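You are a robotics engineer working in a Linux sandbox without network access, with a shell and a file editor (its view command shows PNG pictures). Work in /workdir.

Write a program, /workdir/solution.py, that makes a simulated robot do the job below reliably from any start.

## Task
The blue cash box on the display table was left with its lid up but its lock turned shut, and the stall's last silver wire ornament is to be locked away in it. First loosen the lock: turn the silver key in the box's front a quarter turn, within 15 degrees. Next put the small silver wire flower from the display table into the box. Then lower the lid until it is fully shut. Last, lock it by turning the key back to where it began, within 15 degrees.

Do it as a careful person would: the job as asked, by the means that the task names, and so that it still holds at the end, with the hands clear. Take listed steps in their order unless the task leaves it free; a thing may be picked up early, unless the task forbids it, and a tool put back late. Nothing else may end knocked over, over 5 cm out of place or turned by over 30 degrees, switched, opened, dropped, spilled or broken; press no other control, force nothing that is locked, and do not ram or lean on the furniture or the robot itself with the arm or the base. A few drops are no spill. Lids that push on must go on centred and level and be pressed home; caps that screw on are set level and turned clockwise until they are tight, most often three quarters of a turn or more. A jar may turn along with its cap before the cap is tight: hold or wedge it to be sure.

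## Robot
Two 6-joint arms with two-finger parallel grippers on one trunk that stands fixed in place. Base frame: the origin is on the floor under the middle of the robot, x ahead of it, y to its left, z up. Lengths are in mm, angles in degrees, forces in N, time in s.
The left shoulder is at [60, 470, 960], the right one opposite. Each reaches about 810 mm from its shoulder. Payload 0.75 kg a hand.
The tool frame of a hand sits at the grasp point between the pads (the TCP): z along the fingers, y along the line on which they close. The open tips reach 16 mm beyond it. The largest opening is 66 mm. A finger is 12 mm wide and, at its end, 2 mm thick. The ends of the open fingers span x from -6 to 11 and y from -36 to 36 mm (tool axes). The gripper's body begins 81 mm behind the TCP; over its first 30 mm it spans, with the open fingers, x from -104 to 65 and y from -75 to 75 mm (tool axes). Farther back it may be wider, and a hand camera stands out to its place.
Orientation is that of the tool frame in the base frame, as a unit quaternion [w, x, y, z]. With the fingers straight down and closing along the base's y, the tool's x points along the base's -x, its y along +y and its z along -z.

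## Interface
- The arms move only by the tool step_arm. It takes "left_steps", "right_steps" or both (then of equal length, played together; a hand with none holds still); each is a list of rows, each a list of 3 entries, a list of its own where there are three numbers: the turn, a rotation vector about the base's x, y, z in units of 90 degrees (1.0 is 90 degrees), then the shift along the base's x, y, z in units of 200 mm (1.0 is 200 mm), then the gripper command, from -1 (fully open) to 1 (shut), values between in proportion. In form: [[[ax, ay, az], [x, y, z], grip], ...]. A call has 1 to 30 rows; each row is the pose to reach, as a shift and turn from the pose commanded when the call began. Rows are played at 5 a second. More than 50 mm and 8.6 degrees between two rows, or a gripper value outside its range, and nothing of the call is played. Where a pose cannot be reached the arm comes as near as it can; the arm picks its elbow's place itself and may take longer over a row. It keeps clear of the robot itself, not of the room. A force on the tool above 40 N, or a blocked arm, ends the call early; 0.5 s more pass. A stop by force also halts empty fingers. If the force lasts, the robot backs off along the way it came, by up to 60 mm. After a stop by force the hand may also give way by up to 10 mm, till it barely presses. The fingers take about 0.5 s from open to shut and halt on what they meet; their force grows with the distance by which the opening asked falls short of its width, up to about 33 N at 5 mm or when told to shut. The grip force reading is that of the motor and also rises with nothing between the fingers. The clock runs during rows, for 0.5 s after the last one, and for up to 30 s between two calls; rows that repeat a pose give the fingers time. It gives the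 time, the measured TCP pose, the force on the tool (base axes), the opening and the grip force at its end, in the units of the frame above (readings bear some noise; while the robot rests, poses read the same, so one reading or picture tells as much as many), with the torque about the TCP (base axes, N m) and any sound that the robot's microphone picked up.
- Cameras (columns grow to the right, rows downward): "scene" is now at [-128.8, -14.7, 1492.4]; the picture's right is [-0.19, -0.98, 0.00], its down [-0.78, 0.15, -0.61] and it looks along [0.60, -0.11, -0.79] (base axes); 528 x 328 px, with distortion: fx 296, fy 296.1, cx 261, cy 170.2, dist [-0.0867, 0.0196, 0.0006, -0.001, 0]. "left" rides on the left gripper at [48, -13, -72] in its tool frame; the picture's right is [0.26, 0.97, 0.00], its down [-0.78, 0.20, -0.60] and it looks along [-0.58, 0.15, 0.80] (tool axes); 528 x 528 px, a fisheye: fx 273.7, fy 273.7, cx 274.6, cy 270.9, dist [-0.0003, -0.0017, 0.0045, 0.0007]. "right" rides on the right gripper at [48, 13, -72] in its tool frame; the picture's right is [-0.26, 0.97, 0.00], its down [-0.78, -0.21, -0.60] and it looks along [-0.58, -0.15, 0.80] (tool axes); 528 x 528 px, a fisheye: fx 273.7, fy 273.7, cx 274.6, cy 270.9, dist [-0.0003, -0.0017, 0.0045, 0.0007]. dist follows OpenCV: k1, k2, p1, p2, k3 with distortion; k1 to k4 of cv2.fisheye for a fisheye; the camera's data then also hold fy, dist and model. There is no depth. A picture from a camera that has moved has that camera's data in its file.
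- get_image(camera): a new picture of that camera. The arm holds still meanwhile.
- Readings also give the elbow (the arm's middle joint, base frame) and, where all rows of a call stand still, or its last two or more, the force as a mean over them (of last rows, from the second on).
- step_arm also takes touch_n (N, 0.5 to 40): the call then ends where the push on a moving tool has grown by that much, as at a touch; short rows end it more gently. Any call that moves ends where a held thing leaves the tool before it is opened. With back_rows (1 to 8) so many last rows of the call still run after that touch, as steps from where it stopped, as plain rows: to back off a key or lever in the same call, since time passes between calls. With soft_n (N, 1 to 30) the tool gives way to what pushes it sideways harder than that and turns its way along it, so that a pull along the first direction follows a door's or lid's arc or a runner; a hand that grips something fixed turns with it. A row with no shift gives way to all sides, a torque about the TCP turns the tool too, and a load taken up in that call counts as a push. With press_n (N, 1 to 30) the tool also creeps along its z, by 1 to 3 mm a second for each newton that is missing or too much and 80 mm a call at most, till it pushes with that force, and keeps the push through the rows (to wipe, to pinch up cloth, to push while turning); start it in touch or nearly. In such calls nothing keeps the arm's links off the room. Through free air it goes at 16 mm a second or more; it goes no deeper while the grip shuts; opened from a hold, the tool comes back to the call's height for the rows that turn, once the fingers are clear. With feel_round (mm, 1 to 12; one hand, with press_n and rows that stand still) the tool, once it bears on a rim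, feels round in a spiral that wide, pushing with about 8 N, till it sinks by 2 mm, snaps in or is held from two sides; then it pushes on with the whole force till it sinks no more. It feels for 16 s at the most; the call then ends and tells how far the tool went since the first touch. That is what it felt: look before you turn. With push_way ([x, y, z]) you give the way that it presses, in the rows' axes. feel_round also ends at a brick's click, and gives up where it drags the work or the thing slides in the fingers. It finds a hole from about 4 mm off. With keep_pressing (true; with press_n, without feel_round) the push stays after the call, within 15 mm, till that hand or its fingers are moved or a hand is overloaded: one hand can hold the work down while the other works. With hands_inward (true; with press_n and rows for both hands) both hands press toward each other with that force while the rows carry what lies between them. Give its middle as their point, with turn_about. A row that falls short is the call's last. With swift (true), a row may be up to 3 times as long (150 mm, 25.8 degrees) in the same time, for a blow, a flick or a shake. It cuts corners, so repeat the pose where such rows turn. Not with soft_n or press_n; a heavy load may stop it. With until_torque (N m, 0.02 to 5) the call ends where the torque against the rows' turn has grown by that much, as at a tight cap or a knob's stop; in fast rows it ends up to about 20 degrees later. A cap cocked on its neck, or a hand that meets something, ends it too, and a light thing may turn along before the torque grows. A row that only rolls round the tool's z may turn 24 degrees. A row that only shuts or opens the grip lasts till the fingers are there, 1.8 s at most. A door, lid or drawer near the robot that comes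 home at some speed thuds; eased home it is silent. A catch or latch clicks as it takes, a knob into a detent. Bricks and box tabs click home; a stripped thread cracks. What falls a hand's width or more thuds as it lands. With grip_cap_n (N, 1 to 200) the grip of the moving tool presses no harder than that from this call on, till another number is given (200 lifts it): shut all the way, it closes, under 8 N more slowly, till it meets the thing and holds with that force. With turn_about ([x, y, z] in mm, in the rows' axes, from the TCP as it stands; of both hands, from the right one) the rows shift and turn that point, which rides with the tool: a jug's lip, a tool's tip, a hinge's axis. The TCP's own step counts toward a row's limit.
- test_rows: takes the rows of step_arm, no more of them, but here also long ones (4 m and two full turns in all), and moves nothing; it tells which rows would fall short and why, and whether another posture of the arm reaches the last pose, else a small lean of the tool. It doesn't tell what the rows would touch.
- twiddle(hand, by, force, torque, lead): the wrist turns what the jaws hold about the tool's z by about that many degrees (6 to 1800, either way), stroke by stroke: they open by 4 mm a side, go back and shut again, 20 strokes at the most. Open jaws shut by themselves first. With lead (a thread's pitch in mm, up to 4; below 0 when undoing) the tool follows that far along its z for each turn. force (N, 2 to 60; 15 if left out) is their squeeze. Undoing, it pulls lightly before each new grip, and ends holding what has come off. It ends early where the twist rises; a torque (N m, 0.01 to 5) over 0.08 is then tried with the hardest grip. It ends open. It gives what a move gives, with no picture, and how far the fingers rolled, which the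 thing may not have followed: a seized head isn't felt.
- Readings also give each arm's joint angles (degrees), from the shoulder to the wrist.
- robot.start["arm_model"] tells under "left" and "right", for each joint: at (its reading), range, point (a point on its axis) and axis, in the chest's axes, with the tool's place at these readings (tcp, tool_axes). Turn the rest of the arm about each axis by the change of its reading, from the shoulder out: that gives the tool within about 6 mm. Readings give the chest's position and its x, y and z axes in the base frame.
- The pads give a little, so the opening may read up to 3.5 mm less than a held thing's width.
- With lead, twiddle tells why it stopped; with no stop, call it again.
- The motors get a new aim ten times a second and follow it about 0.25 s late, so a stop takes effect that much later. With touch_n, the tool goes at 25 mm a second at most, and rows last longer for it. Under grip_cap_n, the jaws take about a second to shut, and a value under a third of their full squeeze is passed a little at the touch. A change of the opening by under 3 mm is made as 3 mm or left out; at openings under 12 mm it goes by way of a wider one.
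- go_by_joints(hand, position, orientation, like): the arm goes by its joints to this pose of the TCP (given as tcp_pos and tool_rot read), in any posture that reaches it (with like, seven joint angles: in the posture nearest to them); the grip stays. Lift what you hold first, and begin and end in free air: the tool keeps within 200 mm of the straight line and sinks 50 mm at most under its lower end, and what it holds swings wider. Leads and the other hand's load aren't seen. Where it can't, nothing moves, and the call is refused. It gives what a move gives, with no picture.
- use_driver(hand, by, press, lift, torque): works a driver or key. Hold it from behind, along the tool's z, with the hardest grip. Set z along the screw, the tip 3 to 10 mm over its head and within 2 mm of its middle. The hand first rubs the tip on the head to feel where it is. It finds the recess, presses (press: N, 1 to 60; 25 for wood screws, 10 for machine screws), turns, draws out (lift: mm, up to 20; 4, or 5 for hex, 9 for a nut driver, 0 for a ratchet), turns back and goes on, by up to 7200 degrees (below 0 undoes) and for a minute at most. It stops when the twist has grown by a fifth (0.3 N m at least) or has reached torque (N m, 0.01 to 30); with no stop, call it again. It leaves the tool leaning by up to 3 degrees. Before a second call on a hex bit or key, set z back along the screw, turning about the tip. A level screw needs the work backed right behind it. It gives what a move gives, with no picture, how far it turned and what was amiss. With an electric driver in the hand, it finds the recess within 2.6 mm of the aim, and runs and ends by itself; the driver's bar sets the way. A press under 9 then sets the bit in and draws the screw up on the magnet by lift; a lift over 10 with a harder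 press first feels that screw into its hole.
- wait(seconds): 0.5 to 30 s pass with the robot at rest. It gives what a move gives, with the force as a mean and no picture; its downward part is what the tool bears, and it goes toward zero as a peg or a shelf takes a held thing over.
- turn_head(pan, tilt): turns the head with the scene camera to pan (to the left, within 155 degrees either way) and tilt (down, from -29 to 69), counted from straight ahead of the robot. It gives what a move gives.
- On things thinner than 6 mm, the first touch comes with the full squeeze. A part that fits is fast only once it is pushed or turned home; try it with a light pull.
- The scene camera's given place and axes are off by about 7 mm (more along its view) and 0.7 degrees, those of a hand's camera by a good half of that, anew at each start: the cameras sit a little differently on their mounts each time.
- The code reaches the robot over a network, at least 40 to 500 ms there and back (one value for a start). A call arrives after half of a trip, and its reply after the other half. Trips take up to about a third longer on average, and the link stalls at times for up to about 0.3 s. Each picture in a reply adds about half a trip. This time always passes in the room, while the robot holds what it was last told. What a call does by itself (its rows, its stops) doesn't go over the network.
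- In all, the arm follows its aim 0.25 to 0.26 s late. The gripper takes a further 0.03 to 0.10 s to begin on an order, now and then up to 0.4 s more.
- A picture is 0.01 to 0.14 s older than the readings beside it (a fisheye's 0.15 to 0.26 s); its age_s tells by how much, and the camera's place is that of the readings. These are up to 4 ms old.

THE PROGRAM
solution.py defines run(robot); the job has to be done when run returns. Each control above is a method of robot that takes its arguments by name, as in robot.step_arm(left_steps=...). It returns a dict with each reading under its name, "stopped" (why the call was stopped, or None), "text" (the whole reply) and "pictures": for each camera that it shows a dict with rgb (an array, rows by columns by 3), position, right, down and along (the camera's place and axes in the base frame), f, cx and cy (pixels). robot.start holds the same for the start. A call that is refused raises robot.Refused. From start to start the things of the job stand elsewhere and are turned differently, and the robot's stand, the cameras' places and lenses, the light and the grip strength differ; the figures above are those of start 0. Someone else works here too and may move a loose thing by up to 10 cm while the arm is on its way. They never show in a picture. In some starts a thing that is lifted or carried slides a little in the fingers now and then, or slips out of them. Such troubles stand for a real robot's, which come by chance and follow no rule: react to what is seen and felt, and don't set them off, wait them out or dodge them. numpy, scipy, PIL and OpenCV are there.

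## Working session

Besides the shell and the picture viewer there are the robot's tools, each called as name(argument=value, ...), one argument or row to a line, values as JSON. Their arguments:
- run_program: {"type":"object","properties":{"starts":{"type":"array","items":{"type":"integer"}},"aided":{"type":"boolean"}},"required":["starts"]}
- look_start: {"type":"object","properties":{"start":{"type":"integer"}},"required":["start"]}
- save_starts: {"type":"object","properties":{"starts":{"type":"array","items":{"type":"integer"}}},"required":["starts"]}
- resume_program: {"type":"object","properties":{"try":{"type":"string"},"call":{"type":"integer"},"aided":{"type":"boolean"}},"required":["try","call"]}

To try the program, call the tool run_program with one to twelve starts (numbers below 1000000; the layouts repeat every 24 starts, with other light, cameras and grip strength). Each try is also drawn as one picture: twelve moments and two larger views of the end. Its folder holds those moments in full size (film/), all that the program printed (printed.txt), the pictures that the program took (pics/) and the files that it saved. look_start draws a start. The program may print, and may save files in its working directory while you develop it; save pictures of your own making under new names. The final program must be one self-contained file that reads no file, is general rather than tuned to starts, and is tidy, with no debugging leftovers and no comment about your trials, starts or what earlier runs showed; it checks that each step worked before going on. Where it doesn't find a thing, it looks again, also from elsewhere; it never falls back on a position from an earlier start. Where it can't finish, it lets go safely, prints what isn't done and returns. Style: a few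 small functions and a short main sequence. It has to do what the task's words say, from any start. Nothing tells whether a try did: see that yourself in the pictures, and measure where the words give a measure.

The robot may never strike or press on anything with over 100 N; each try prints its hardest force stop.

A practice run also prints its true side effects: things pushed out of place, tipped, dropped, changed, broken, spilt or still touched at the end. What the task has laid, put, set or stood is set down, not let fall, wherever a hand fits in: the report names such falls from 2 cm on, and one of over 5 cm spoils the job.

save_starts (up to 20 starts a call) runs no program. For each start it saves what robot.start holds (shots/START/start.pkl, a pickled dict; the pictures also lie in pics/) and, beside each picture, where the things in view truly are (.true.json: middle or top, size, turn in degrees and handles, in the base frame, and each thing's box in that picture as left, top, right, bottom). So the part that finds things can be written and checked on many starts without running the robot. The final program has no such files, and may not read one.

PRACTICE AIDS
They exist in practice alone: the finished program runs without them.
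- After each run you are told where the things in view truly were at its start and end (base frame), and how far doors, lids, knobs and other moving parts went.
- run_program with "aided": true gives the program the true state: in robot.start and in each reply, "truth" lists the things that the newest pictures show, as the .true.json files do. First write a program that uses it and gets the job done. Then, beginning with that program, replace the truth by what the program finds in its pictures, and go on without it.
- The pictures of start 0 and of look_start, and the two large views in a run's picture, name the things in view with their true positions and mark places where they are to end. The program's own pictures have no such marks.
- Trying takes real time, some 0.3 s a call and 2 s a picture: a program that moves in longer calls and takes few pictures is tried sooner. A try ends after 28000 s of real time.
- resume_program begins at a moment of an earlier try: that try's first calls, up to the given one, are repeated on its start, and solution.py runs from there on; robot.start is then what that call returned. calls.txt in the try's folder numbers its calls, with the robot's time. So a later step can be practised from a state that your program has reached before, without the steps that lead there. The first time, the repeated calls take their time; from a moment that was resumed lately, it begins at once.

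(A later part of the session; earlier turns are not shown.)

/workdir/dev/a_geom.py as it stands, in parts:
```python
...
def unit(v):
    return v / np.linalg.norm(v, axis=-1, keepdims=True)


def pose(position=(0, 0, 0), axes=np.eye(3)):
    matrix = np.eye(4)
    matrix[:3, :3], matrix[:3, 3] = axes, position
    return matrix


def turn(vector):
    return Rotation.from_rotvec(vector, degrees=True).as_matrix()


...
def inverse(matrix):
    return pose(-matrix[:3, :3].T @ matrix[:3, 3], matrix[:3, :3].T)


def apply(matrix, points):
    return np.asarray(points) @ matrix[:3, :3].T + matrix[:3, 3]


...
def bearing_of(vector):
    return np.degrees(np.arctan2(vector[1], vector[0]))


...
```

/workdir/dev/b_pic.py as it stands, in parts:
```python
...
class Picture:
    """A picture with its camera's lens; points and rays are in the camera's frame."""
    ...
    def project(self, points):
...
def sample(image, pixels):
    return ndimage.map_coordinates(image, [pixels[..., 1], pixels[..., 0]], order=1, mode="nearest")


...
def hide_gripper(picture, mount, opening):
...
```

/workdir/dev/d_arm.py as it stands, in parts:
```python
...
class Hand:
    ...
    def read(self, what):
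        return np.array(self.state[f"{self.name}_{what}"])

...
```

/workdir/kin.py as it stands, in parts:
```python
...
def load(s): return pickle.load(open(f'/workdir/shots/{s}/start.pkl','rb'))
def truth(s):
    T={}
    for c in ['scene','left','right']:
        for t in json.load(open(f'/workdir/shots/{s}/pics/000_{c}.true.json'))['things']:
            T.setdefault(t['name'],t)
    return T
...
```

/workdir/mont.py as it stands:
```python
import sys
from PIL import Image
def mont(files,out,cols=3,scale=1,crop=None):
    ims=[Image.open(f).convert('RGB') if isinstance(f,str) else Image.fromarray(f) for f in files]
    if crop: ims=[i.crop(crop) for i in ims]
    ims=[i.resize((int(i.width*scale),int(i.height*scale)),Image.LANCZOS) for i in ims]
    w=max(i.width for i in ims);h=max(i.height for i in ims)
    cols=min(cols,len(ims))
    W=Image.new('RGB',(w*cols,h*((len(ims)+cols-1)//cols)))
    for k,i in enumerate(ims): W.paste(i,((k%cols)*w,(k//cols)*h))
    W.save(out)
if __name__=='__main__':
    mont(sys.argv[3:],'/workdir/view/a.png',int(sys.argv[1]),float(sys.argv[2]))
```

```bash
cd /workdir; cat dev/e_plan.py dev/f_main.py dev/dbg.py
```

```text
# ---------------------------------------------------------------- choosing how to reach

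def gripper_blocks(opening):
    """The low and the high corners of blocks that enclose the gripper, in the tool frame."""
    blocks = list(GRIPPER_BLOCKS)
    cuts = [16.5, 11, 5, -1, -7, -13, -20, -28, -37, -46, -70]
    for front, back in zip(cuts, cuts[1:]):
        low, high, thickness = (np.interp(back, FINGER_SECTIONS[:, 0], size) for size in FINGER_SECTIONS.T[1:])
        for y in (opening / 2, -opening / 2 - thickness):
            blocks.append([[low, y, back], [high, y + thickness, front]])
    return np.array(blocks, float).transpose(1, 0, 2)


def gaps(tool, blocks, points):
    """How far each of the points is from the gripper at this pose."""
    local = apply(inverse(tool), points)[:, None]
    return np.linalg.norm(np.maximum(np.maximum(blocks[0] - local, local - blocks[1]), 0), axis=2).min(axis=1)


def clearance(tool, blocks, points):
    """How far the gripper is from the nearest of the points, or from the table."""
    bottom = tool[2, 3] + (blocks * tool[2, :3]).min(axis=0).sum(axis=1).min()
    return min(gaps(tool, blocks, points).min(), bottom - TABLE_Z)


def crowding(path, blocks, points):
    """A measure of how many of the points come how near to the gripper on its path."""
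    nearest = np.min([gaps(step, blocks, points) for step in path], axis=0)
    return np.log1p((np.clip(1 - nearest / 15, 0, 1) ** 2).sum())


def raised(tool, height):
    return pose(height * Z) @ tool


def drawn_back(tool, way):
    return tool @ pose(-way * Z)


def camera_up(tip, bearing, pitch):
    """The tool's pose with the fingertips at this point, closing level, and its camera on top."""
    return pose(tip, tool_axes(heading(bearing, pitch), Z)) @ pose(-TIP)


def key_grip(box, angle, yaw, pitch):
    """The pose that pinches the key's bow when it is turned by this angle."""
    along, face = heading(yaw, pitch), turn(-X * angle) @ Y
    return box.pose @ pose(KEY - 29 * X, tool_axes(along, np.cross(along, face))) @ pose(-11 * Z)


def plan_key(hands, box, start, goal):
    """The hand, and its yaw and pitch, that can turn the key from start to goal with the most room."""
    def merit(hand, yaw, pitch):
        grip = key_grip(box, start, yaw, pitch)
        rolls = np.linspace(0, goal - start + np.sign(goal - start) * 22, 3)
        path = [drawn_back(grip, 80)] + [grip @ pose(axes=turn(-Z * roll)) for roll in rolls]
        room = hand.room_along(path)
        return min(room, 9) - 0.2 * abs(yaw) - 0.3 * (pitch - 39) if room > 1 else -np.inf

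    ways = [(hand, yaw, pitch) for hand in hands for yaw in range(-32, 33, 8) for pitch in (39, 45)]
    return best_of(ways, merit, "the key is out of reach")


def best_of(ways, merit, trouble):
    merits = [merit(*way) for way in ways]
    if max(merits, default=-np.inf) == -np.inf:
        raise Failure(trouble)
    return ways[int(np.argmax(merits))]


def across(head, bearing):
    """By how much the flower's head lies across the fingers."""
    return abs((head - bearing + 90) % 180 - 90)


def flower_grip(foot, head, bearing, pitch):
    """The pose that takes the flower by its head: high up where it is pinched flat, else at its widest."""
    ahead, height = (6, 27) if across(head, bearing) < 50 else (10, 21)
    return camera_up(foot + ahead * heading(bearing) + height * Z, bearing, pitch)


def flower_approach(grip):
    return [raised(drawn_back(grip, 90), 90), drawn_back(grip, 90), drawn_back(grip, 45), grip]


def plan_pick(hand, box, foot, head, clutter):
    """The bearing, pitch and opening with which the hand can take the flower and keep clear of all else."""
    edges = apply(box.pose, block_edges(box_blocks(box.lid))[0])

    def merit(bearing, pitch, opening):
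        grip = flower_grip(foot, head, bearing, pitch)
        path, blocks = flower_approach(grip) + [raised(grip, 35), raised(grip, 70)], gripper_blocks(opening)
        room = hand.room_along(path)
        if room < 0.5:
            return -np.inf
        awkward = 0.1 * np.clip(across(head, bearing) - 30, 0, 25) + 0.1 * abs(pitch - 52) + 0.02 * (OPENING - opening)
        return min(room, 4) - 3 * crowding(path, blocks, clutter) - 2.5 * crowding(path, blocks, edges) - awkward

    ways = [(bearing, pitch, opening) for bearing in hand.side * np.arange(-24, 57, 8) for pitch in (42, 48, 56, 65)
            for opening in {OPENING, min(OPENING, 38 + 0.6 * across(head, bearing))}]
    return best_of(ways, merit, "the flower is out of reach")


def plan_release(hand, box, grip, foot, opening):
    """The pose that lets go of the flower, taken at grip, as near to the box's floor as the hand can get."""
    blocks, rim = gripper_blocks(opening), apply(box.pose, block_edges(box_blocks(None))[0])
    held_pitch, held_foot = np.degrees(np.arcsin(-grip[2, 2])), apply(inverse(grip), foot) * [1, 0, 1]

    def lowest(x, y, bearing, tilt):
        axes = tool_axes(heading(hand.side * bearing, held_pitch - tilt), Z)
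        spot = apply(box.pose, [x, hand.side * y, FLOOR + FOOT_RADIUS * abs(np.sin(np.radians(tilt)))])
        spot += FLOWER_MIDDLE * np.sin(np.radians(tilt)) * heading(hand.side * bearing)
        tool, gap = pose(spot - axes @ held_foot, axes), 1.0
        for step in (24, 12, 6, 3, 1.5):
            gap += step * (clearance(raised(tool, gap + step - 1.5), blocks, rim) < 1)
        return raised(tool, gap), gap

    def cost(way):
        tool, gap = lowest(*way)
        room = max(hand.room_along([tool, raised(tool, 65 - gap)]), -20)
        to_wall = min(way[0] - BOX_LOW[0], BOX_HIGH[1] - way[1])
        return gap + 0.3 * abs(way[3]) - 0.3 * min(to_wall, 42) - min(room, 4) - 20 * min(room - 1, 0)

    bounds = [(-56, 0), (58, 96), (-38, 25), (-14, min(14, held_pitch - 30))]
    tool, gap = lowest(*differential_evolution(cost, bounds, popsize=6, maxiter=14, seed=0, polish=False).x)
    if hand.room_along([tool]) < 0 or gap > 42:
        raise Failure("the inside of the box is out of reach")
    return tool, gap


def lid_grip(box, angle, y, yaw, pitch):
    """The pose with the lid's free edge between the open fingers."""
    lid, along = lid_pose(angle), heading(yaw, pitch)
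    edge = apply(lid, [LID_LOW[0], y, LID_HIGH[2] / 2])
    return box.pose @ pose(edge, tool_axes(along, np.cross(lid[:3, 2], along))) @ pose([0, -4, 14])


def lid_arc(box, y, yaw, pitch):
    """The poses that draw the lid over by its corner and lower it on one finger, which slides under its lip."""
    knots = np.array([[15, 27, -5, 30], [45, 27, -15, 42], [85, y, yaw, pitch], [LID_OPEN, y, yaw, pitch]])
    return [lid_grip(box, angle, *(np.interp(angle, knots[:, 0], column) for column in knots.T[1:]))
            for angle in np.linspace(box.lid, 15, 13)]


def plan_lid(hand, box):
    """Where along its edge, and with what yaw and pitch, the hand can take the lid."""
    def merit(y, yaw, pitch):
        arc = lid_arc(box, y, yaw, pitch)
        room = hand.room_along([drawn_back(arc[0], 100)] + arc)
        return min(room, 7) + 0.15 * yaw if room > 0.5 else -np.inf

    ways = [(70, -20, 55), (95, -20, 55), (100, -30, 48), (105, -40, 40), (108, -50, 30), (110, -55, 20)]
    return best_of(ways, merit, "the lid is out of reach")


# ---------------------------------------------------------------- the steps

def rest_pose(hand):
    return pose([280, 300 * hand.side, 1050], tool_axes(-Z, -X))


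def park(hand):
    """Takes the hand up and back to where it is out of the scene camera's view."""
    if distance(hand.reading, rest_pose(hand)) > 60:
        tool = hand.tool
        up = raised(tool, max(0.0, min(80.0, 950 - tool[2, 3])))
        hand.try_move(pose(-20 * X) @ up, pose([min(0.0, 400 - tool[0, 3]), 0, 30]) @ up, stride=40)
        hand.shift, hand.lean = np.zeros(3), np.eye(3)
        hand.swing(rest_pose(hand))
    hand.set_grip(OPENING)


def approach(hand, target, distances):
    """Nears a pose at the box along the fingers, looking at each of these distances; gives the last picture."""
    planned = hand.box.pose
    relative = inverse(planned) @ target
    for way in distances:
        hand.move(drawn_back(hand.box.pose @ relative, way), stride=15 + way / 4)
        picture = hand.look()
        if distance(hand.box.pose, planned) > 20:
            raise Failure("the box has been moved")
        hand.settle(drawn_back(hand.box.pose @ relative, way), within=2 + way / 15)
    return picture


def roll_to_click(hand, angle):
    """Rolls the hand by about this angle, and on in small steps till the lock clicks; tells whether it did."""
    step = 8 * np.sign(angle)
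    hand.try_move(hand.tool @ pose(axes=turn(-Z * (angle - 3 * step))), until_torque=0.4)
    hand.clicked = False
    for _ in range(6):
        if not hand.clicked:
            hand.try_move(hand.tool @ pose(axes=turn(-Z * step)), until_torque=0.4)
    return hand.clicked


def turn_key(hands, box, goal):
    hand, yaw, pitch = plan_key(hands, box, box.key, goal)
    grip = key_grip(box, box.key, yaw, pitch)
    hand.swing(raised(drawn_back(grip, 110), 40))
    try:
        hand.look()
        hand.set_grip(30)
        approach(hand, grip, (70, 30, 0))
        hand.set_grip(0, force=15)
        clicked = hand.opening > 1 and roll_to_click(hand, goal - box.key)
    finally:
        hand.set_grip(30)
        hand.try_move(drawn_back(hand.tool, 40), stride=15)
    hand.set_grip(OPENING)
    hand.look()
    if not clicked:
        raise Failure("the key has not turned")
    box.key = goal


def survey(hands, box):
    """Looks for the flower beside the box; gives the hand that saw it, its foot and bearing, and what stands by."""
    scene = Picture(box.robot.get_image(camera="scene")["pictures"]["scene"])
    for hand in sorted(hands, key=lambda hand: hand.side):
        for ahead, aside in ((470, 225), (450, 290), (500, 170)):
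            view = pose([ahead, box.pose[1, 3] + hand.side * aside, 940], tool_axes(heading(-10 * hand.side, 55), Z))
            if hand.arm.room(hand.joints_for(view)) < 2:
                continue
            (hand.move if distance(hand.tool, view) < 150 else hand.swing)(view)
            picture = hand.look()
            found = find_flower(picture, hand.to_camera(), view[:3, 3] + 110 * X, 150)
            if found:
                views = [(picture, hand.to_camera()), (scene, inverse(scene.place))]
                return hand, *found, find_clutter(views, found[0])
        park(hand)
    raise Failure("the flower is nowhere to be seen")


def pick_flower(hand, box, foot, head, clutter):
    """Takes the flower; gives the pose at which it was gripped and where its foot stood."""
    bearing, pitch, opening = plan_pick(hand, box, foot, head, clutter)
    first = foot
    for station in range(3):
        hand.move(flower_approach(flower_grip(foot, head, bearing, pitch))[station])
        if station:
            found = find_flower(hand.photograph(), hand.to_camera(), foot, 25)
            if not found or np.linalg.norm(found[0] - first) > 20:
                raise Failure("the flower has been moved")
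            foot = found[0]
    hand.set_grip(opening)
    grip = flower_grip(foot, head, bearing, pitch)
    hand.settle(drawn_back(grip, 45), within=4)
    hand.move(grip, stride=15)
    hand.settle(grip)
    hand.photograph()
    hand.set_grip(0, force=12)
    if hand.opening < 1:
        raise Failure("the fingers have missed the flower")
    return hand.tool, foot


def set_flower_down(hand, box, grip, foot):
    """Carries the flower over the box's rim and sets it on its floor."""
    opening = min(OPENING, hand.opening + 10)
    hand.move(raised(grip, 75), stride=15)
    for _ in range(3):
        planned = box.pose
        release, gap = plan_release(hand, box, grip, foot, opening)
        over = raised(release, 72 - gap)
        hand.move(raised(drawn_back(over, 30), 10))
        hand.look()
        if distance(box.pose, planned) < 20:
            break
    release = box.pose @ inverse(planned) @ release
    approach(hand, raised(release, 65 - gap), [0])
    release = box.pose @ inverse(planned) @ release
    hand.move(release, stride=12)
    hand.settle(release)
    hand.photograph()
    hand.set_grip(opening)
    hand.try_move(raised(hand.tool, 65), stride=15)


def stow_flower(hands, box):
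    hand, foot, head, clutter = survey(hands, box)
    try:
        grip, foot = pick_flower(hand, box, foot, head, clutter)
        box.may_hold_flower = True
        set_flower_down(hand, box, grip, foot)
    finally:
        hand.set_grip(OPENING)
    hand.look()


def lower_lid(hand, box):
    y, yaw, pitch = plan_lid(hand, box)
    hand.swing(drawn_back(lid_arc(box, y, yaw, pitch)[0], 110))
    approach(hand, lid_arc(box, y, yaw, pitch)[0], (100, 50))
    arc = lid_arc(box, y, yaw, pitch)
    hand.move(arc[0], stride=15)
    hand.photograph()
    hand.move(*arc[1:], stride=15)
    hand.photograph()
    lower_tip = pose(-(TIP - Y * OPENING / 2))
    for x, z in ((-91, 62), (-93, 48), (-125, 48)):
        hand.move(pose(apply(box.pose, [x, 27, z]), arc[-1][:3, :3]) @ lower_tip, stride=5)
        hand.photograph()
    box.lid = 0.0
    hand.move(drawn_back(hand.tool, 50))
    hand.look()


def prepare(robot):
    box = Box(robot)
    hands = [Hand(robot, name, box) for name in ("left", "right")]
    for hand in hands:
        hand.calibrate(robot.start["pictures"][hand.name])
        hand.move(rest_pose(hand), stride=40)
    robot.turn_head(pan=0, tilt=48)
    return hands, box


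def run(robot):
    hands, box = prepare(robot)
    steps = {"unlocking the box": lambda: turn_key(hands, box, 90),
             "putting the flower in": lambda: stow_flower(hands, box),
             "shutting the lid": lambda: lower_lid(hands[0], box),
             "locking the box": lambda: turn_key(hands, box, 0)}
    for name, step in list(steps.items()):
        for _ in range(3):
            try:
                if not box.locate():
                    raise Failure("the box is nowhere to be seen")
                step()
                del steps[name]
                break
            except (Failure, robot.Refused) as trouble:
                print(f"{name}: {trouble}")
            finally:
                for hand in hands:
                    park(hand)
        else:
            print("Not done:", ", ".join(steps))
            return
# ---- debugging hooks (development only)
import pickle
np.set_printoptions(precision=1,suppress=True,linewidth=200)
DBG={'n':0}
_call=Hand.call
def _dcall(self,control,**a):
    r=_call(self,control,**a)
    o={k:v for k,v in a.items() if 'steps' not in k and k not in('position','orientation','like','hand')}
    extra=[l for l in self.state['text'].split('\n') if not any(l.startswith(p) for p in('time','left_','right_','chest','head','left joints allow','right joints allow'))]
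    print(f"  [{self.state['time']:.1f}] {self.name[0]} {control} {o or ''} box-rel",apply(inverse(pose() if self.box.pose is None else self.box.pose),self.tool[:3,3]),'q',self.joints.round(),'w',self.opening,self.read('grasp_force'),'F',self.read('force').round(),'M',self.read('moment'),r or '',extra or '')
    return r
Hand.call=_dcall
_photo=Hand.photograph
def _dphoto(self):
    r=self.robot.get_image(camera=self.name);data=r['pictures'][self.name]
    picture=Picture(data);hide_gripper(picture,self.mount,self.opening)
    DBG['n']+=1
    pickle.dump(dict(pic=data,cam=self.name,tool=self.tool,reading=self.reading,mount=self.mount,box=self.box.pose,lid=self.box.lid,key=self.box.key,opening=self.opening,truth=r.get('truth'),joints=self.joints,time=self.state['time']),open(f"h{DBG['n']:02d}_{self.name}.pkl",'wb'))
    print('  photo',DBG['n']);_tr(r)
    return picture
Hand.photograph=_dphoto
_fit=fit_box
def fit_box(*a,**k):
    r=_fit(*a,**k)
    if a[0].fisheye: print('    fit',r[0],r[1],round(r[2],2))
    return r
def things(r): return {t['name']:t for t in r['truth']}
_loc=Box.locate
def _dloc(self,*a):
    r=_loc(self,*a);print('  locate',r,self.pose is not None and (self.pose[:3,3],round(bearing_of(self.pose[:3,0]),1)),self.lid);return r
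Box.locate=_dloc
def _wrap(name,fmt=lambda r:r):
    f=globals()[name]
    def g(*a,**k):
        r=f(*a,**k);print('  >',name,fmt(r));return r
    globals()[name]=g
_wrap('plan_key',lambda r:(r[0].name,r[1:]));_wrap('plan_pick');_wrap('plan_lid');_wrap('find_flower')
_wrap('plan_release',lambda r:(r[0][:3,3],bearing_of(r[0][:3,2]),np.degrees(np.arcsin(-r[0][2,2])),r[1]))
_fc=find_clutter
def find_clutter(views,middle):
    r=_fc(views,middle);pickle.dump(r,open(f"clutter{DBG['n']:02d}.pkl",'wb'));return r
def _tr(r):
    T={t['name']:t for t in r.get('truth') or []}
    if T: print('    TRUTH',{k[-6:]:[v[x] for x in('centre','yaw','now','tilt') if x in v][(1 if 'now' in v else 0):] for k,v in T.items() if 'box' in k or 'wire' in k or 'roses' in k})
```

```bash
cd /workdir; ls; ls tries 2>/dev/null | tail -20; cat t23.py; cat t24.py; cat mkset.py; cat picks.py; cat t20.py
```

```text
dev
fingerfit.pkl
fingerobs.pkl
kin.py
mk.sh
mkset.py
mont.py
picks.py
pics
runs
set.pkl
shots
show_truth.py
solution.py
start0
t1.py
t10.py
t11.py
t12.py
t13.py
t14.py
t15.py
t16.py
t17.py
t18.py
t19.py
t2.py
t20.py
t21.py
t22.py
t23.py
t24.py
t3.py
t4.py
t5.py
t6.py
t7.py
t8.py
t9.py
view
for f in ('a_geom','b_pic','c_find','d_arm','tl'): exec(open(f'/workdir/dev/{f}.py').read())
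import json
S={s['file']:s for s in pickle.load(open('set.pkl','rb'))}
def view(run,n):
    fn=f'runs/{run}/h{n:02d}_right.pkl';h=pickle.load(open(fn,'rb'));p=Picture(h['pic']);hide_gripper(p,h['mount'],h['opening'])
    return p,inverse(S[fn]['tool']@h['mount'])
def scene(run):
    fn=sorted(glob.glob(f'runs/{run}/pics/*scene.json'))[-1];d=json.load(open(fn));d['rgb']=np.array(Image.open(fn[:-4]+'png').convert('RGB'));p=Picture(d);return p,inverse(p.place)
def hue(p):
    h=np.log(p.smooth+15);h-=h.mean(axis=2,keepdims=True);c=p.colour<0.1
    return h-np.median(h[c],axis=0)
def carve(views,middle,th,st=6.):
    points=np.mgrid[-170:171:st,-170:171:st,6:170:st].reshape(3,-1).T+[middle[0],middle[1],TABLE_Z]
    tot,n=np.zeros((len(points),3)),np.zeros(len(points));ok=np.ones(len(points),bool)
    for p,tc in views:
        px=p.project(apply(tc,points));seen=p.is_free(px);H=hue(p)
        c=np.stack([sample(H[...,k],px) for k in range(3)],-1)
        ok&=~seen|(np.linalg.norm(c,axis=1)>0.25);tot+=unit(c+1e-9)*seen[:,None];n+=seen
    return points[ok&(n>=len(views)-(len(views)>2))&(np.linalg.norm(tot,axis=1)>th*n)]
def draw(P,t,c=(543,-265)):
    im=Image.new('RGB',(400,560));D=ImageDraw.Draw(im)
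    for x,y,z in P[np.argsort(P[:,2])]:
        k=int((z-740)/170*255);D.rectangle([-y-3,(780-x)-3,-y+3,780-x+3],fill=(k,255-k,80))
    for x,y,z in P[(P[:,1]>c[1]-50)&(P[:,1]<-150)]: D.rectangle([x-400-2,560-(z-740)-2,x-400+2,560-(z-740)+2],fill=(200,200,200))
    D.ellipse([-c[1]-44,780-c[0]-35,-c[1]+44,780-c[0]+35],outline=(255,255,255));D.rectangle([c[0]-400-35,560-148,c[0]-400+35,560],outline=(255,0,0));D.text((2,2),t,fill=(255,255,0));return np.array(im)
if __name__=='__main__':
  r='015_start1';V={n:view(r,n) for n in(9,10,11,8,7)};V[0]=scene(r)
  out=[draw(carve([V[i] for i in ids],(600,-230),th),f'{ids} {th}') for th in(0,0.9) for ids in((0,9),(0,9,10),(0,9,10,11),(0,9,10,7))]
  mont(out,'view/a.png',4,0.9)
for f in ('a_geom','b_pic','c_find','d_arm','tl'): exec(open(f'/workdir/dev/{f}.py').read())
out=[]
for run,n in (('016_start52',38),('016_start52',39),('016_start52',40),('016_start50',23),('016_start50',24),('016_start50',26)):
    h=pickle.load(open(glob.glob(f'runs/{run}/h{n:02d}*')[0],'rb'));p=Picture(h['pic']);hide_gripper(p,h['mount'],h['opening']);tool=h['tool']
    tc=lambda s:inverse(tool@nudge(s)@h['mount'])@h['box']
    six,c,sh=fit_box(p,tc,h['lid'],np.repeat([14.,5.],3),(50,30,18,10,6,3,2));print(six,c,sh)
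    pts,px,nr=joined([box_outline(p,tc(six),h['lid']),plate_outline(p,tc(six))])
    tg,fd=colour_border(p,px,nr,2);good=fd&(np.linalg.norm(tg-px,axis=1)<1)
    im=Image.fromarray(show(p,px[~good],gamma=.8));D=ImageDraw.Draw(im)
    for u,v in px[good]: D.ellipse([u-1,v-1,u+1,v+1],fill=(0,255,0))
    out.append(np.array(im))
mont(out,'view/a.png',3,1)
# collects right-hand pictures that show the flower on the table, with corrected camera pose and true place
for f in ('a_geom','b_pic','c_find','d_arm','tl'): exec(open(f'/workdir/dev/{f}.py').read())
import os
S=pickle.load(open('set.pkl','rb')) if os.path.exists('set.pkl') else []
have={s['file'] for s in S}
for d in sorted(sum((glob.glob(f'runs/{a}*') for a in sys.argv[1:]),[])):
  for fn in sorted(glob.glob(d+'/h*_right.pkl')):
    if fn in have: continue
    h=pickle.load(open(fn,'rb'))
    T={t['name']:t for t in h['truth'] or []}
    if 'cash box' in T: B=boxT(T['cash box'])@pose(3*X)
    if 'wire flower' not in T or h['opening']<60: continue
    f=T['wire flower'];F=apply(h['box']@inverse(B),f['centre']);tool=h['tool']
    inbox=(np.abs(apply(inverse(B),f['centre'])[:2])<[85,125]).all()
    kind='survey' if tool[2,3]>900 else 'station' if tool[2,3]>790 else 'grip'
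    if kind=='survey':
        p=Picture(h['pic']);hide_gripper(p,h['mount'],h['opening'])
        six,c,sh=fit_box(p,lambda s:inverse(tool@nudge(s)@h['mount'])@h['box'],105,np.repeat([14.,5.],3),(50,30,18,10,6,3,2));tool=tool@nudge(six)
        if c<50 or sh<.55: continue
    S.append(dict(file=fn,kind=kind,inbox=inbox,tool=tool,F=F,yaw=f['yaw']+bearing_of((h['box']@inverse(B))[:3,0]),tilt=f['tilt']))
pickle.dump(S,open('set.pkl','wb'))
from collections import Counter
print(Counter((s['kind'],bool(s['inbox'])) for s in S))
import re,sys,glob,pickle
from mont import mont
from PIL import Image,ImageDraw
import numpy as np
ims=[]
for d in sorted(sum((glob.glob(f'runs/{a}*') for a in sys.argv[1:]),[])):
    import os
    L=open(d+('/log.txt' if os.path.exists(d+'/log.txt') else '/printed.txt')).read().split('\n')
    for i,l in enumerate(L):
        if 'plan_pick' in l: plan=re.findall(r'-?\d+\.?\d*',l.replace('int64','').replace('float64',''))[:3]
        if "'grip_cap_n': 12" in l:
            ph=[int(x.split()[1]) for x in L[:i] if x.startswith('  photo')][-1]
            h=pickle.load(open(glob.glob(f'{d}/h{ph:02d}_*')[0],'rb'))
            f=[t for t in h['truth'] if 'wire' in t['name']][0]
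            ac=(f['yaw']-float(plan[0])+90)%180-90
            w=re.search(r' w (\S+) (\S+)',l).groups()
            print(d[5:],ph,'plan',[round(float(x)) for x in plan],'head',f['yaw'],'across',ac,'w',w,'STOP' if 'stopped' in l else '')
            im=Image.fromarray(h['pic']['rgb']).crop((150,130,410,390));ImageDraw.Draw(im).text((2,2),f'{d[5:]} ac{ac:.0f} w{w[0]}',fill=(255,255,0));ims.append(np.array(im))
mont(ims,'view/a.png',6,1)
for f in ('a_geom','b_pic','c_find','d_arm','e_plan','tl'): exec(open(f'/workdir/dev/{f}.py').read())
from kin import load,truth
np.set_printoptions(precision=0)
class R: pass
for s in range(24):
    r=R();r.start=load(s);T=truth(s)
    box=Box(r);box.pose=boxT(T['cash box'])@pose(-3*X)
    L,Rr=Hand(r,'left',box),Hand(r,'right',box)
    def tr(f,*a):
        t=time.time()
        try: return f(*a),round(time.time()-t,1)
        except Failure as e: return None,str(e)
    k1,k2=tr(plan_key,[L,Rr],box,0,90),tr(plan_key,[L,Rr],box,90,0)
    nm=lambda k:(k[0] and (k[0][0].name[0],*k[0][1:]))
    foot=np.array([*T['wire flower']['centre'][:2],740]);head=T['wire flower']['yaw']
    ry=T.get('potted pink roses',{'centre':[538,-250]})['centre'][1]
    g=np.mgrid[-35:36:8,-44:45:8,60:149:8].reshape(3,-1).T;g=g[(g[:,0]/38)**2+(g[:,1]/47)**2<1]+[538,ry,740]
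    bx=apply(box.pose,block_edges(box_blocks(105))[0])
    pk=tr(plan_pick,Rr,box,foot,head,g)
    out=''
    if pk[0]:
        grip=flower_grip(foot,head,*pk[0][:2]);ac=across(head,pk[0][0])
        gap=[round(min(gaps(p,gripper_blocks(pk[0][2]),o).min() for p in flower_approach(grip))) for o in (g,bx)]
        rl=tr(plan_release,Rr,box,grip,foot,18 if ac<60 else 56)
        out=f'across {ac:.0f} gap {gap} '+(f'rel {apply(inverse(box.pose),rl[0][0][:3,3])} p {np.degrees(np.arcsin(-rl[0][0][2,2])):.0f} fall {rl[0][1]} q {Rr.joints_for(rl[0][0])} {rl[1]}' if rl[0] else rl[1])
    print(s,nm(k1),nm(k2),np.array(pk[0]),pk[1],out,tr(plan_lid,L,box)[0])
```

View /workdir/start0/pics/000_scene.png

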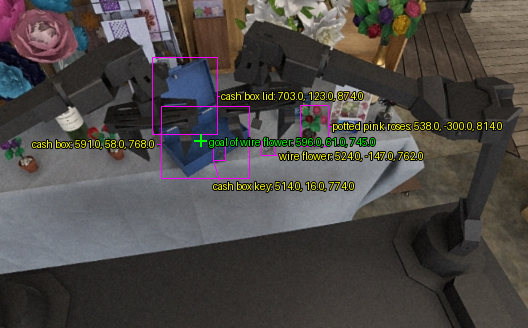

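```bash
cd /workdir; cat dev/tl.py mont.py kin.py t13.py; python3 - <<'E'
import re
s=open('dev/dbg.py').read()
s=s.replace("DBG={'n':0}\n","DBG={'n':0}\n_print=print\ndef log(*a):\n    with open('log.txt','a') as f: _print(*a,file=f)\n")
s=re.sub(r"(?<![_\w])print\(", "log(", s)
s+="def print(*a):\n    log('MSG',*a);_print(*a)\n"
open('dev/dbg.py','w').write(s)
E
cat dev/dbg.py | head -20; python3 - <<'E'
import pickle,json
h=pickle.load(open('/workdir/runs/016_start50/h10_right.pkl','rb'))
for t in h['truth']: print(t)
E
```

```text
import pickle,glob,sys,time
sys.path.insert(0,'/workdir')
from mont import mont
from PIL import Image,ImageDraw
import numpy as np
np.set_printoptions(precision=2,suppress=True,linewidth=200)
def toolT(d,h):
    w,x,y,z=d[h+'_tool_rot'];return pose(d[h+'_tcp_pos'],Rotation.from_quat([x,y,z,w]).as_matrix())
def boxT(b): return pose([b['centre'][0],b['centre'][1],740],turn(Z*(b['yaw']+90)))
def show(pic,pts=(),S=1,crop=None,mask=False,lines=(),col=(255,0,0),gamma=1):
    a=pic.rgb.copy()
    if gamma!=1: a=255*(a/255)**gamma
    if mask: a[pic.free==0]*=[1,.6,.6]
    im=Image.fromarray(a.astype(np.uint8));im=im.resize((im.width*S,im.height*S),Image.BICUBIC);D=ImageDraw.Draw(im)
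    for u,v in (np.array(pts).reshape(-1,2)+.5)*S-.5: D.ellipse([u-1,v-1,u+1,v+1],fill=col)
    for L in lines: D.line([tuple(x) for x in (np.array(L)+.5)*S-.5],fill=(255,255,0))
    if crop: im=im.crop([c*S for c in crop])
    return np.array(im)
import sys
from PIL import Image
def mont(files,out,cols=3,scale=1,crop=None):
    ims=[Image.open(f).convert('RGB') if isinstance(f,str) else Image.fromarray(f) for f in files]
    if crop: ims=[i.crop(crop) for i in ims]
    ims=[i.resize((int(i.width*scale),int(i.height*scale)),Image.LANCZOS) for i in ims]
    w=max(i.width for i in ims);h=max(i.height for i in ims)
    cols=min(cols,len(ims))
    W=Image.new('RGB',(w*cols,h*((len(ims)+cols-1)//cols)))
    for k,i in enumerate(ims): W.paste(i,((k%cols)*w,(k//cols)*h))
    W.save(out)
if __name__=='__main__':
    mont(sys.argv[3:],'/workdir/view/a.png',int(sys.argv[1]),float(sys.argv[2]))
import numpy as np, pickle, json
from scipy.spatial.transform import Rotation as Rot
from scipy.optimize import least_squares
def load(s): return pickle.load(open(f'/workdir/shots/{s}/start.pkl','rb'))
def truth(s):
    T={}
    for c in ['scene','left','right']:
        for t in json.load(open(f'/workdir/shots/{s}/pics/000_{c}.true.json'))['things']:
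            T.setdefault(t['name'],t)
    return T
class Arm:
    def __init__(s,start,hand):
        m=start['arm_model'][hand]
        s.at=np.array(m['at']);s.rng=np.array(m['range']);s.pt=np.array(m['point']);s.ax=np.array(m['axis'])
        s.tcp=np.array(m['tcp']);s.R=np.array(m['tool_axes']).T
        s.c=np.array(start['chest position'])
    def fk(s,q,pts=False):
        R=np.eye(3);t=np.zeros(3);P=[]
        for i in range(7):
            P.append(R@s.pt[i]+t+s.c)
            if i==2: continue
            Ri=Rot.from_rotvec(s.ax[i]/np.linalg.norm(s.ax[i])*np.radians(q[i]-s.at[i])).as_matrix()
            t=t+R@(s.pt[i]-Ri@s.pt[i]);R=R@Ri
        if pts: return P
        return R@s.tcp+t+s.c,R@s.R
    def ik(s,p,R,q0=None):
        idx=[0,1,3,4,5,6]
        q0=s.at.copy() if q0 is None else np.array(q0,float)
        def f(x):
            q=np.zeros(7);q[idx]=x
            a,B=s.fk(q)
            return np.r_[a-p,200*Rot.from_matrix(B@R.T).as_rotvec()]
        r=least_squares(f,np.clip(q0[idx],s.rng[idx,0]+.1,s.rng[idx,1]-.1),bounds=(s.rng[idx,0],s.rng[idx,1]))
        q=np.zeros(7);q[idx]=r.x
        return q,np.linalg.norm(r.fun)
def frame(z,x):
    z=np.array(z,float);z/=np.linalg.norm(z);x=np.array(x,float);x=x-z*(x@z);x/=np.linalg.norm(x)
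    return np.c_[x,np.cross(z,x),z]
import pickle,glob,sys
from mont import mont
d=sys.argv[1];ns=[int(x) for x in sys.argv[2].split(',')]
fs=[pickle.load(open(glob.glob(f'{d}/h{n:02d}_*.pkl')[0],'rb'))['pic']['rgb'] for n in ns]
mont(fs,sys.argv[3] if len(sys.argv)>3 else 'view/a.png',3,1)
# ---- debugging hooks (development only)
import pickle
np.set_printoptions(precision=1,suppress=True,linewidth=200)
DBG={'n':0}
_print=print
def log(*a):
    with open('log.txt','a') as f: _print(*a,file=f)
_call=Hand.call
def _dcall(self,control,**a):
    r=_call(self,control,**a)
    o={k:v for k,v in a.items() if 'steps' not in k and k not in('position','orientation','like','hand')}
    extra=[l for l in self.state['text'].split('\n') if not any(l.startswith(p) for p in('time','left_','right_','chest','head','left joints allow','right joints allow'))]
    log(f"  [{self.state['time']:.1f}] {self.name[0]} {control} {o or ''} box-rel",apply(inverse(pose() if self.box.pose is None else self.box.pose),self.tool[:3,3]),'q',self.joints.round(),'w',self.opening,self.read('grasp_force'),'F',self.read('force').round(),'M',self.read('moment'),r or '',extra or '')
    return r
Hand.call=_dcall
_photo=Hand.photograph
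def _dphoto(self):
    r=self.robot.get_image(camera=self.name);data=r['pictures'][self.name]
    picture=Picture(data);hide_gripper(picture,self.mount,self.opening)
    DBG['n']+=1
{'name': 'cash box key', 'centre': [501.0, 69.0, 768.0], 'handles': [[484.0, 58.0, 770.0]], 'moves': 'turns', 'axis': [-0.94, -0.34, 0.0], 'pivot': [506.0, 66.0, 770.0], 'now': 89.3, 'shut_open': [0.0, 90.0]}
{'name': 'wire flower', 'centre': [558.0, -4.0, 868.0], 'size': [51.0, 42.0, 44.0], 'yaw': 36.0, 'tilt': 2, 'foot_top_z': [845.0, 891.0]}
{'name': 'cash box', 'centre': [586.0, 95.0, 768.0], 'size': [250.0, 176.0, 56.0], 'yaw': -70.0, 'tilt': 0, 'foot_top_z': [740.0, 796.0]}
{'name': 'cash box lid', 'centre': [707.0, 139.0, 874.0], 'handles': [[714.0, 142.0, 964.0]], 'moves': 'turns', 'axis': [-0.34, 0.94, 0.0], 'pivot': [666.0, 124.0, 794.0], 'now': 105.0, 'shut_open': [0.0, 105.0]}
{'name': 'blue card pack', 'centre': [657.0, -220.0, 787.0], 'size': [108.0, 14.0, 88.0], 'yaw': -98.0, 'tilt': 0, 'foot_top_z': [743.0, 831.0]}
{'name': 'potted pink roses', 'centre': [538.0, -250.0, 814.0], 'size': [88.0, 69.0, 148.0], 'yaw': -90.0, 'tilt': 0, 'foot_top_z': [740.0, 888.0]}
{'name': 'blue card pack', 'centre': [675.0, -222.0, 787.0], 'size': [108.0, 14.0, 88.0], 'yaw': -98.0, 'tilt': 0, 'foot_top_z': [743.0, 831.0]}
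{'name': 'blue card pack', 'centre': [692.0, -225.0, 787.0], 'size': [108.0, 14.0, 88.0], 'yaw': -98.0, 'tilt': 0, 'foot_top_z': [743.0, 831.0]}
{'name': 'right acrylic card tray', 'centre': [675.0, -222.0, 785.0], 'size': [120.0, 62.0, 90.0], 'yaw': -98.0, 'tilt': 0, 'foot_top_z': [740.0, 830.0]}
{'name': 'teal flower card', 'centre': [799.0, 231.0, 867.0], 'size': [127.0, 6.0, 172.0], 'yaw': -90.0, 'tilt': 4, 'foot_top_z': [781.0, 953.0]}
{'name': 'ribbed blue vase', 'centre': [800.0, -256.0, 863.0], 'size': [69.0, 69.0, 247.0], 'yaw': -90.0, 'tilt': 0, 'foot_top_z': [740.0, 987.0]}
{'name': 'yellow daisy sprig', 'centre': [898.0, -94.0, 897.0], 'size': [90.0, 75.0, 297.0], 'yaw': -89.0, 'tilt': 1, 'foot_top_z': [747.0, 1046.0]}
{'name': 'white dahlia bouquet', 'centre': [788.0, -236.0, 988.0], 'size': [369.0, 244.0, 481.0], 'yaw': -90.0, 'tilt': 0, 'foot_top_z': [747.0, 1230.0]}
{'name': 'green and yellow flower card', 'centre': [854.0, 183.0, 1019.0], 'size': [127.0, 6.0, 172.0], 'yaw': 30.0, 'tilt': 4, 'foot_top_z': [933.0, 1105.0]}
{'name': 'slim clear vase', 'centre': [910.0, -109.0, 797.0], 'size': [48.0, 48.0, 115.0], 'yaw': -90.0, 'tilt': 0, 'foot_top_z': [740.0, 855.0]}
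{'name': 'green flower card', 'centre': [775.0, 289.0, 1019.0], 'size': [127.0, 6.0, 172.0], 'yaw': -90.0, 'tilt': 4, 'foot_top_z': [933.0, 1105.0]}
```

```bash
cd /workdir; cat > t25.py <<'E'
for f in ('a_geom','b_pic','c_find','d_arm','tl'): exec(open(f'/workdir/dev/{f}.py').read())
S=pickle.load(open('set.pkl','rb'))
def ld(s):
    h=pickle.load(open(s['file'],'rb'));p=Picture(h['pic']);hide_gripper(p,h['mount'],h['opening']);return p,inverse(s['tool']@h['mount']),h
if __name__=='__main__':
  out=[]
  for s in [s for s in S if s['kind']=='station' and not s['inbox']][1::2][:24]:
    p,tc,h=ld(s)
    c=p.project(apply(tc,s['F'])).astype(int)
    a=np.pad(p.rgb,((80,80),(80,80),(0,0)))[c[1]:c[1]+160,c[0]:c[0]+160][20:140,20:140]
    im=Image.fromarray(a.astype(np.uint8)).resize((240,240),Image.BICUBIC);D=ImageDraw.Draw(im)
    cam=inverse(tc)[:3,3];v=s['F']-cam
    D.text((2,2),f"{s['file'][5:8]} {s['file'][14:20]} rel{(s['yaw']-bearing_of(v)+90)%180-90:.0f} el{np.degrees(np.arcsin(-unit(v)[2])):.0f} d{np.linalg.norm(v):.0f}",fill=(255,255,0));out.append(np.array(im))
  mont(out,'view/a.png',6,1)
E
python3 t25.py
```

```text
(no output)
```

View /workdir/view/a.png

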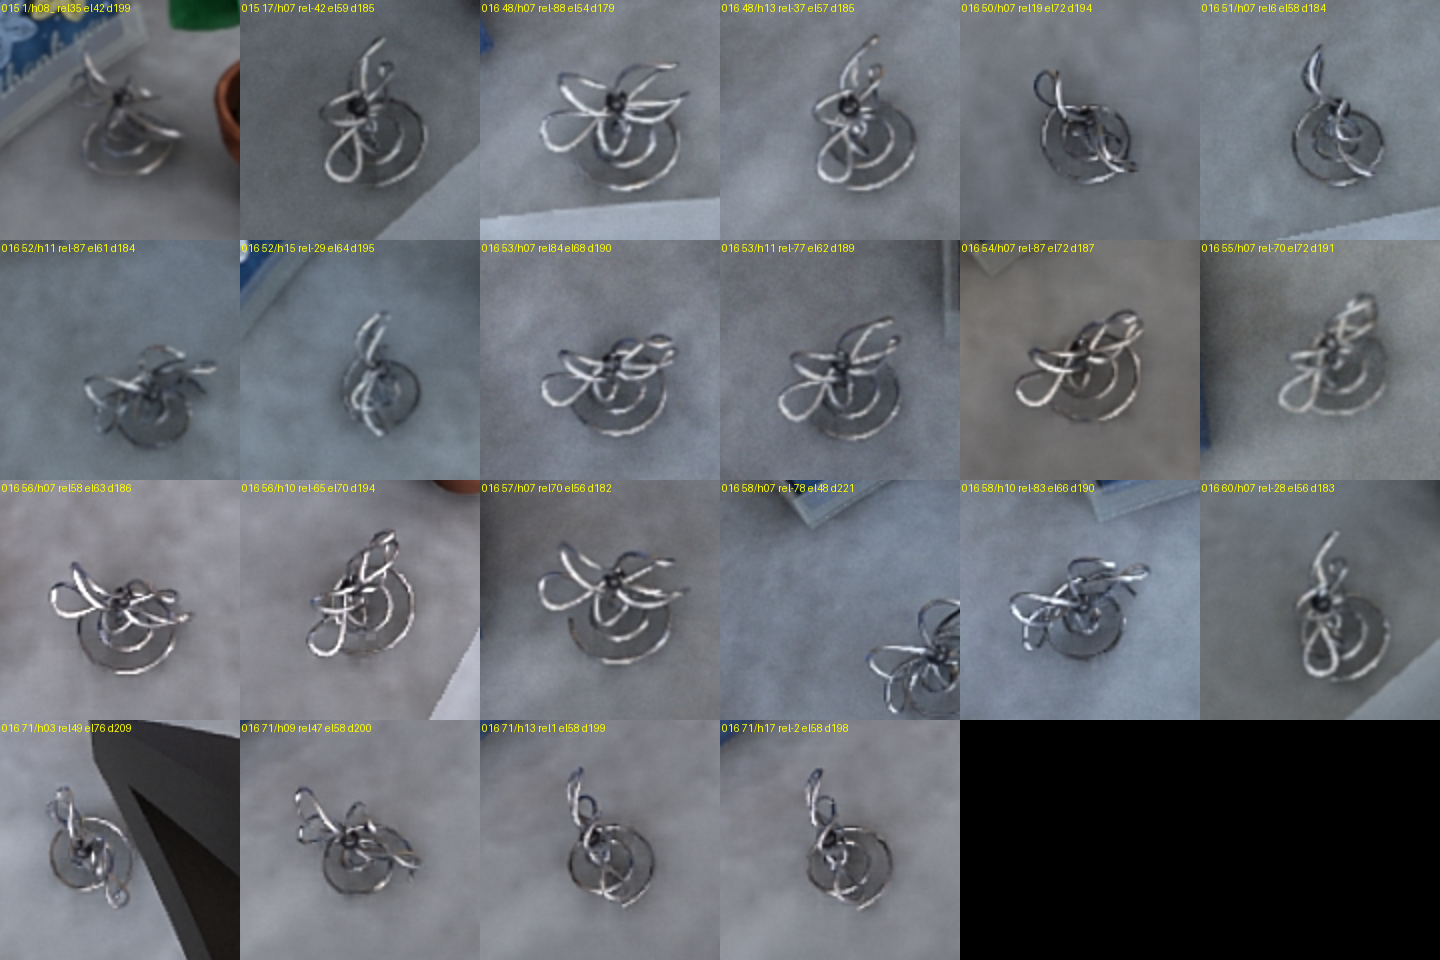

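```bash
cd /workdir; cat > t26.py <<'E'
exec(open('t25.py').read().split("if __name__")[0])
D=[]
for s in S:
    if s['kind']=='survey' or s['inbox'] or s['tilt']>3 or abs(s['F'][2]-762)>2: continue
    p,tc,h=ld(s)
    g=cv2.GaussianBlur(p.rgb.mean(2),(0,0),0.6)
    light=np.clip(60*np.log(g/8+1),0,255).astype(np.uint8)
    d=np.linalg.norm(apply(tc,s['F']))
    k=int(2*round(1000/d)+1)
    r=np.clip((cv2.absdiff(light,cv2.medianBlur(light,k)).astype(np.float32)-2)/10,0,1)*p.free
    D.append(dict(p=p,tc=tc,r=cv2.GaussianBlur(r,(0,0),0.7),F=np.array([*s['F'][:2],740]),yaw=s['yaw'],file=s['file'],d=d,kind=s['kind'],R=r))
print(len(D))
def resp(d,P,x,y,yaw,im='r'):
    return sample(d[im],d['p'].project(apply(d['tc']@pose(d['F']+[x,y,0],turn(Z*yaw)),P)))
def align(d,P,W,yaws,R=12,st=1.,c=(0,0)):
    sh=np.mgrid[-R:R+.1:st,-R:R+.1:st,0:1].reshape(3,-1).T+[*c,0];best=(-9,)
    for yaw in yaws:
        Q=(P@turn(Z*yaw).T)[None]+sh[:,None]+d['F']
        sc=(sample(d['r'],d['p'].project(apply(d['tc'],Q)))*W).sum(1)/W.sum()
        if sc.max()>best[0]: best=(sc.max(),*sh[sc.argmax()][:2],yaw)
    return best
a=np.radians(np.arange(0,360,8))
ring=lambda r,z=1:np.c_[r*np.cos(a),r*np.sin(a),0*a+z]
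P=np.r_[ring(17),ring(23)];W=np.r_[np.ones(len(a))*2,-np.ones(len(a))]
for d in D: d['al']=align(d,P,W,[d['yaw']])
D=[d for d in D if max(abs(d['al'][1]),abs(d['al'][2]))<11.5];print(len(D))
G=np.mgrid[-32:32.1:.8,-28:28.1:.8,-2:50.1:.8].transpose(1,2,3,0)
def vol(DD): return np.mean([resp(d,G,*d['al'][1:],im='R') for d in DD],0)
# seed with those that agree on the side
seed=[d for d in D if any(k in d['file'] for k in('start17/h07','start17/h06','start48/h07','start48/h13','start53/h07','start53/h11','start54/h07','start55/h07','start56/h07','start57/h07','start60/h07'))]
for d in seed:
    v=d['F']-inverse(d['tc'])[:3,3];rel=(d['yaw']-bearing_of(v))%360
    yaw=d['yaw'] if rel>180 else d['yaw']+180
    d['al']=(*d['al'][:3],yaw);print(d['file'],rel)
V=vol(seed)
for it in range(5):
    idx=np.argsort(-V.ravel())[:2500][::5];P=G.reshape(-1,3)[idx];W=np.ones(len(P))
    for d in D: d['al']=align(d,P,W,[d['yaw']+k+e for k in(0,180) for e in(-4,0,4)],4,.8,d['al'][1:3])
    good=[d for d in D if d['al'][0]>np.median([d['al'][0] for d in D])*0.8]
    V=vol(good);print(it,len(good),np.mean([d['al'][0] for d in D]),V.max())
pickle.dump((G,V,[(d['file'],d['al'],d['yaw']) for d in D]),open('vox.pkl','wb'))
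def im(A): return np.array(Image.fromarray(np.clip((A-V.max()*.4)/(V.max()*.55)*255,0,255).astype(np.uint8)).resize((A.shape[1]*6,A.shape[0]*6),Image.BICUBIC).convert('RGB'))
mont([im(V.max(1).T[::-1]),im(V.max(0).T[::-1]),im(V[:,:,:8].max(2).T[::-1]),im(V[:,:,14:].max(2).T[::-1])],'view/a.png',2,1)
E
time python3 t26.py
```

```text
54
53
runs/015_start17/h07_right.pkl 137.83392677265766
runs/016_start48/h07_right.pkl 92.35622646691128
runs/016_start48/h13_right.pkl 142.81042926399022
runs/016_start53/h07_right.pkl 84.04540978554999
runs/016_start53/h11_right.pkl 103.43820472569186
runs/016_start54/h07_right.pkl 93.38106843047345
runs/016_start55/h07_right.pkl 109.53653927850701
runs/016_start56/h07_right.pkl 58.07856801974337
runs/016_start57/h07_right.pkl 70.19998669254348
runs/016_start60/h07_right.pkl 152.29783020622023
0 42 0.6169533973098156 0.9569031
1 44 0.6868092493936118 0.9288267
2 45 0.7048870949490625 0.9168388
3 45 0.7133610505026845 0.9167924
4 45 0.7198331138036163 0.9241689
real	0m20.957s
user	0m19.263s
sys	0m1.827s
```

View /workdir/view/a.png

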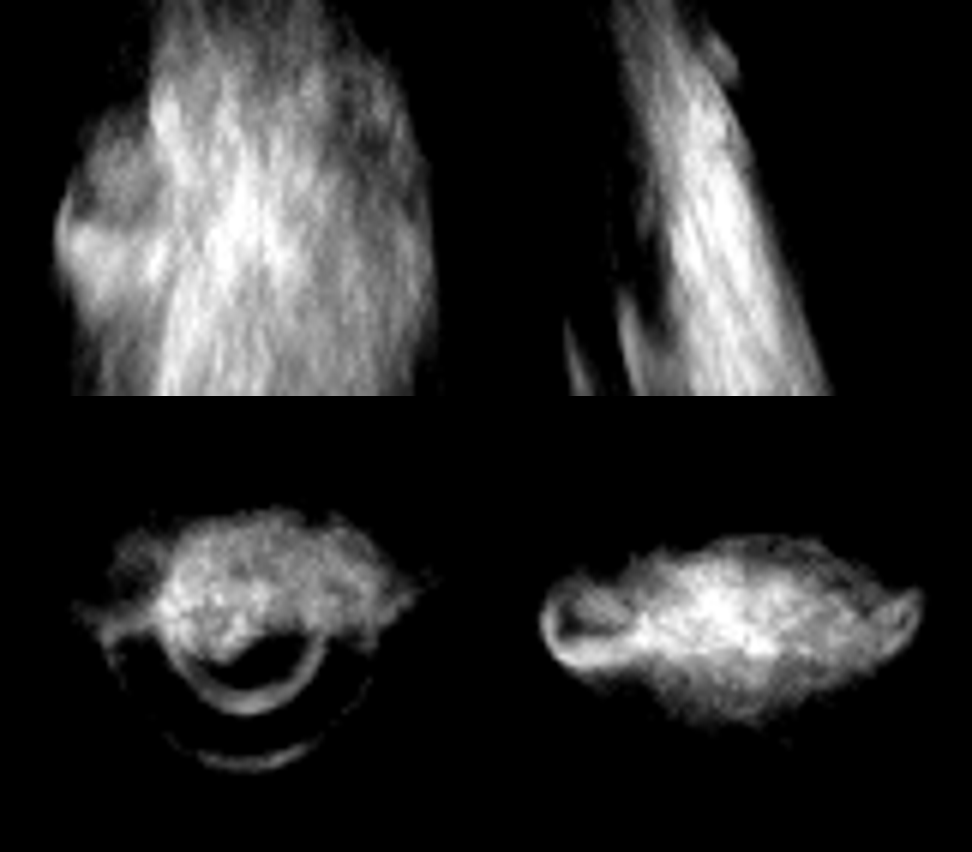

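```bash
cd /workdir; cat > t27.py <<'E'
exec(open('t25.py').read().split("if __name__")[0])
from kin import truth
print({tuple(truth(s)['wire flower']['size']) for s in range(24)},[truth(s)['wire flower']['yaw'] for s in range(24)])
out=[]
L=[s for s in S if s['kind']!='survey' and not s['inbox']]
L=[(s,*ld(s)) for s in L]
L=[l for l in L if np.linalg.norm(apply(l[2],l[0]['F']))<160]
print(len(L))
for s,p,tc,h in L[:20]:
    c=p.project(apply(tc,s['F'])).astype(int)
    a=np.pad(p.rgb,((100,100),(100,100),(0,0)))[c[1]:c[1]+200,c[0]:c[0]+200][15:185,15:185]
    im=Image.fromarray(a.astype(np.uint8)).resize((340,340),Image.BICUBIC);D=ImageDraw.Draw(im)
    cam=inverse(tc)[:3,3];v=s['F']-cam
    D.text((2,2),f"{s['file'][5:8]} {s['file'][14:20]} yaw {s['yaw']:.0f} rel{(s['yaw']-bearing_of(v))%360:.0f} el{np.degrees(np.arcsin(-unit(v)[2])):.0f} d{np.linalg.norm(v):.0f}",fill=(255,255,0));out.append(np.array(im))
mont(out,'view/a.png',5,1)
E
python3 t27.py
```

```text
{(51.0, 42.0, 44.0)} [106.0, 5.0, 22.0, 12.0, -104.0, 110.0, 78.0, 151.0, 74.0, 92.0, -94.0, -79.0, 132.0, 89.0, 132.0, 11.0, -66.0, 118.0, 16.0, 92.0, 61.0, -30.0, -63.0, -111.0]
29
```

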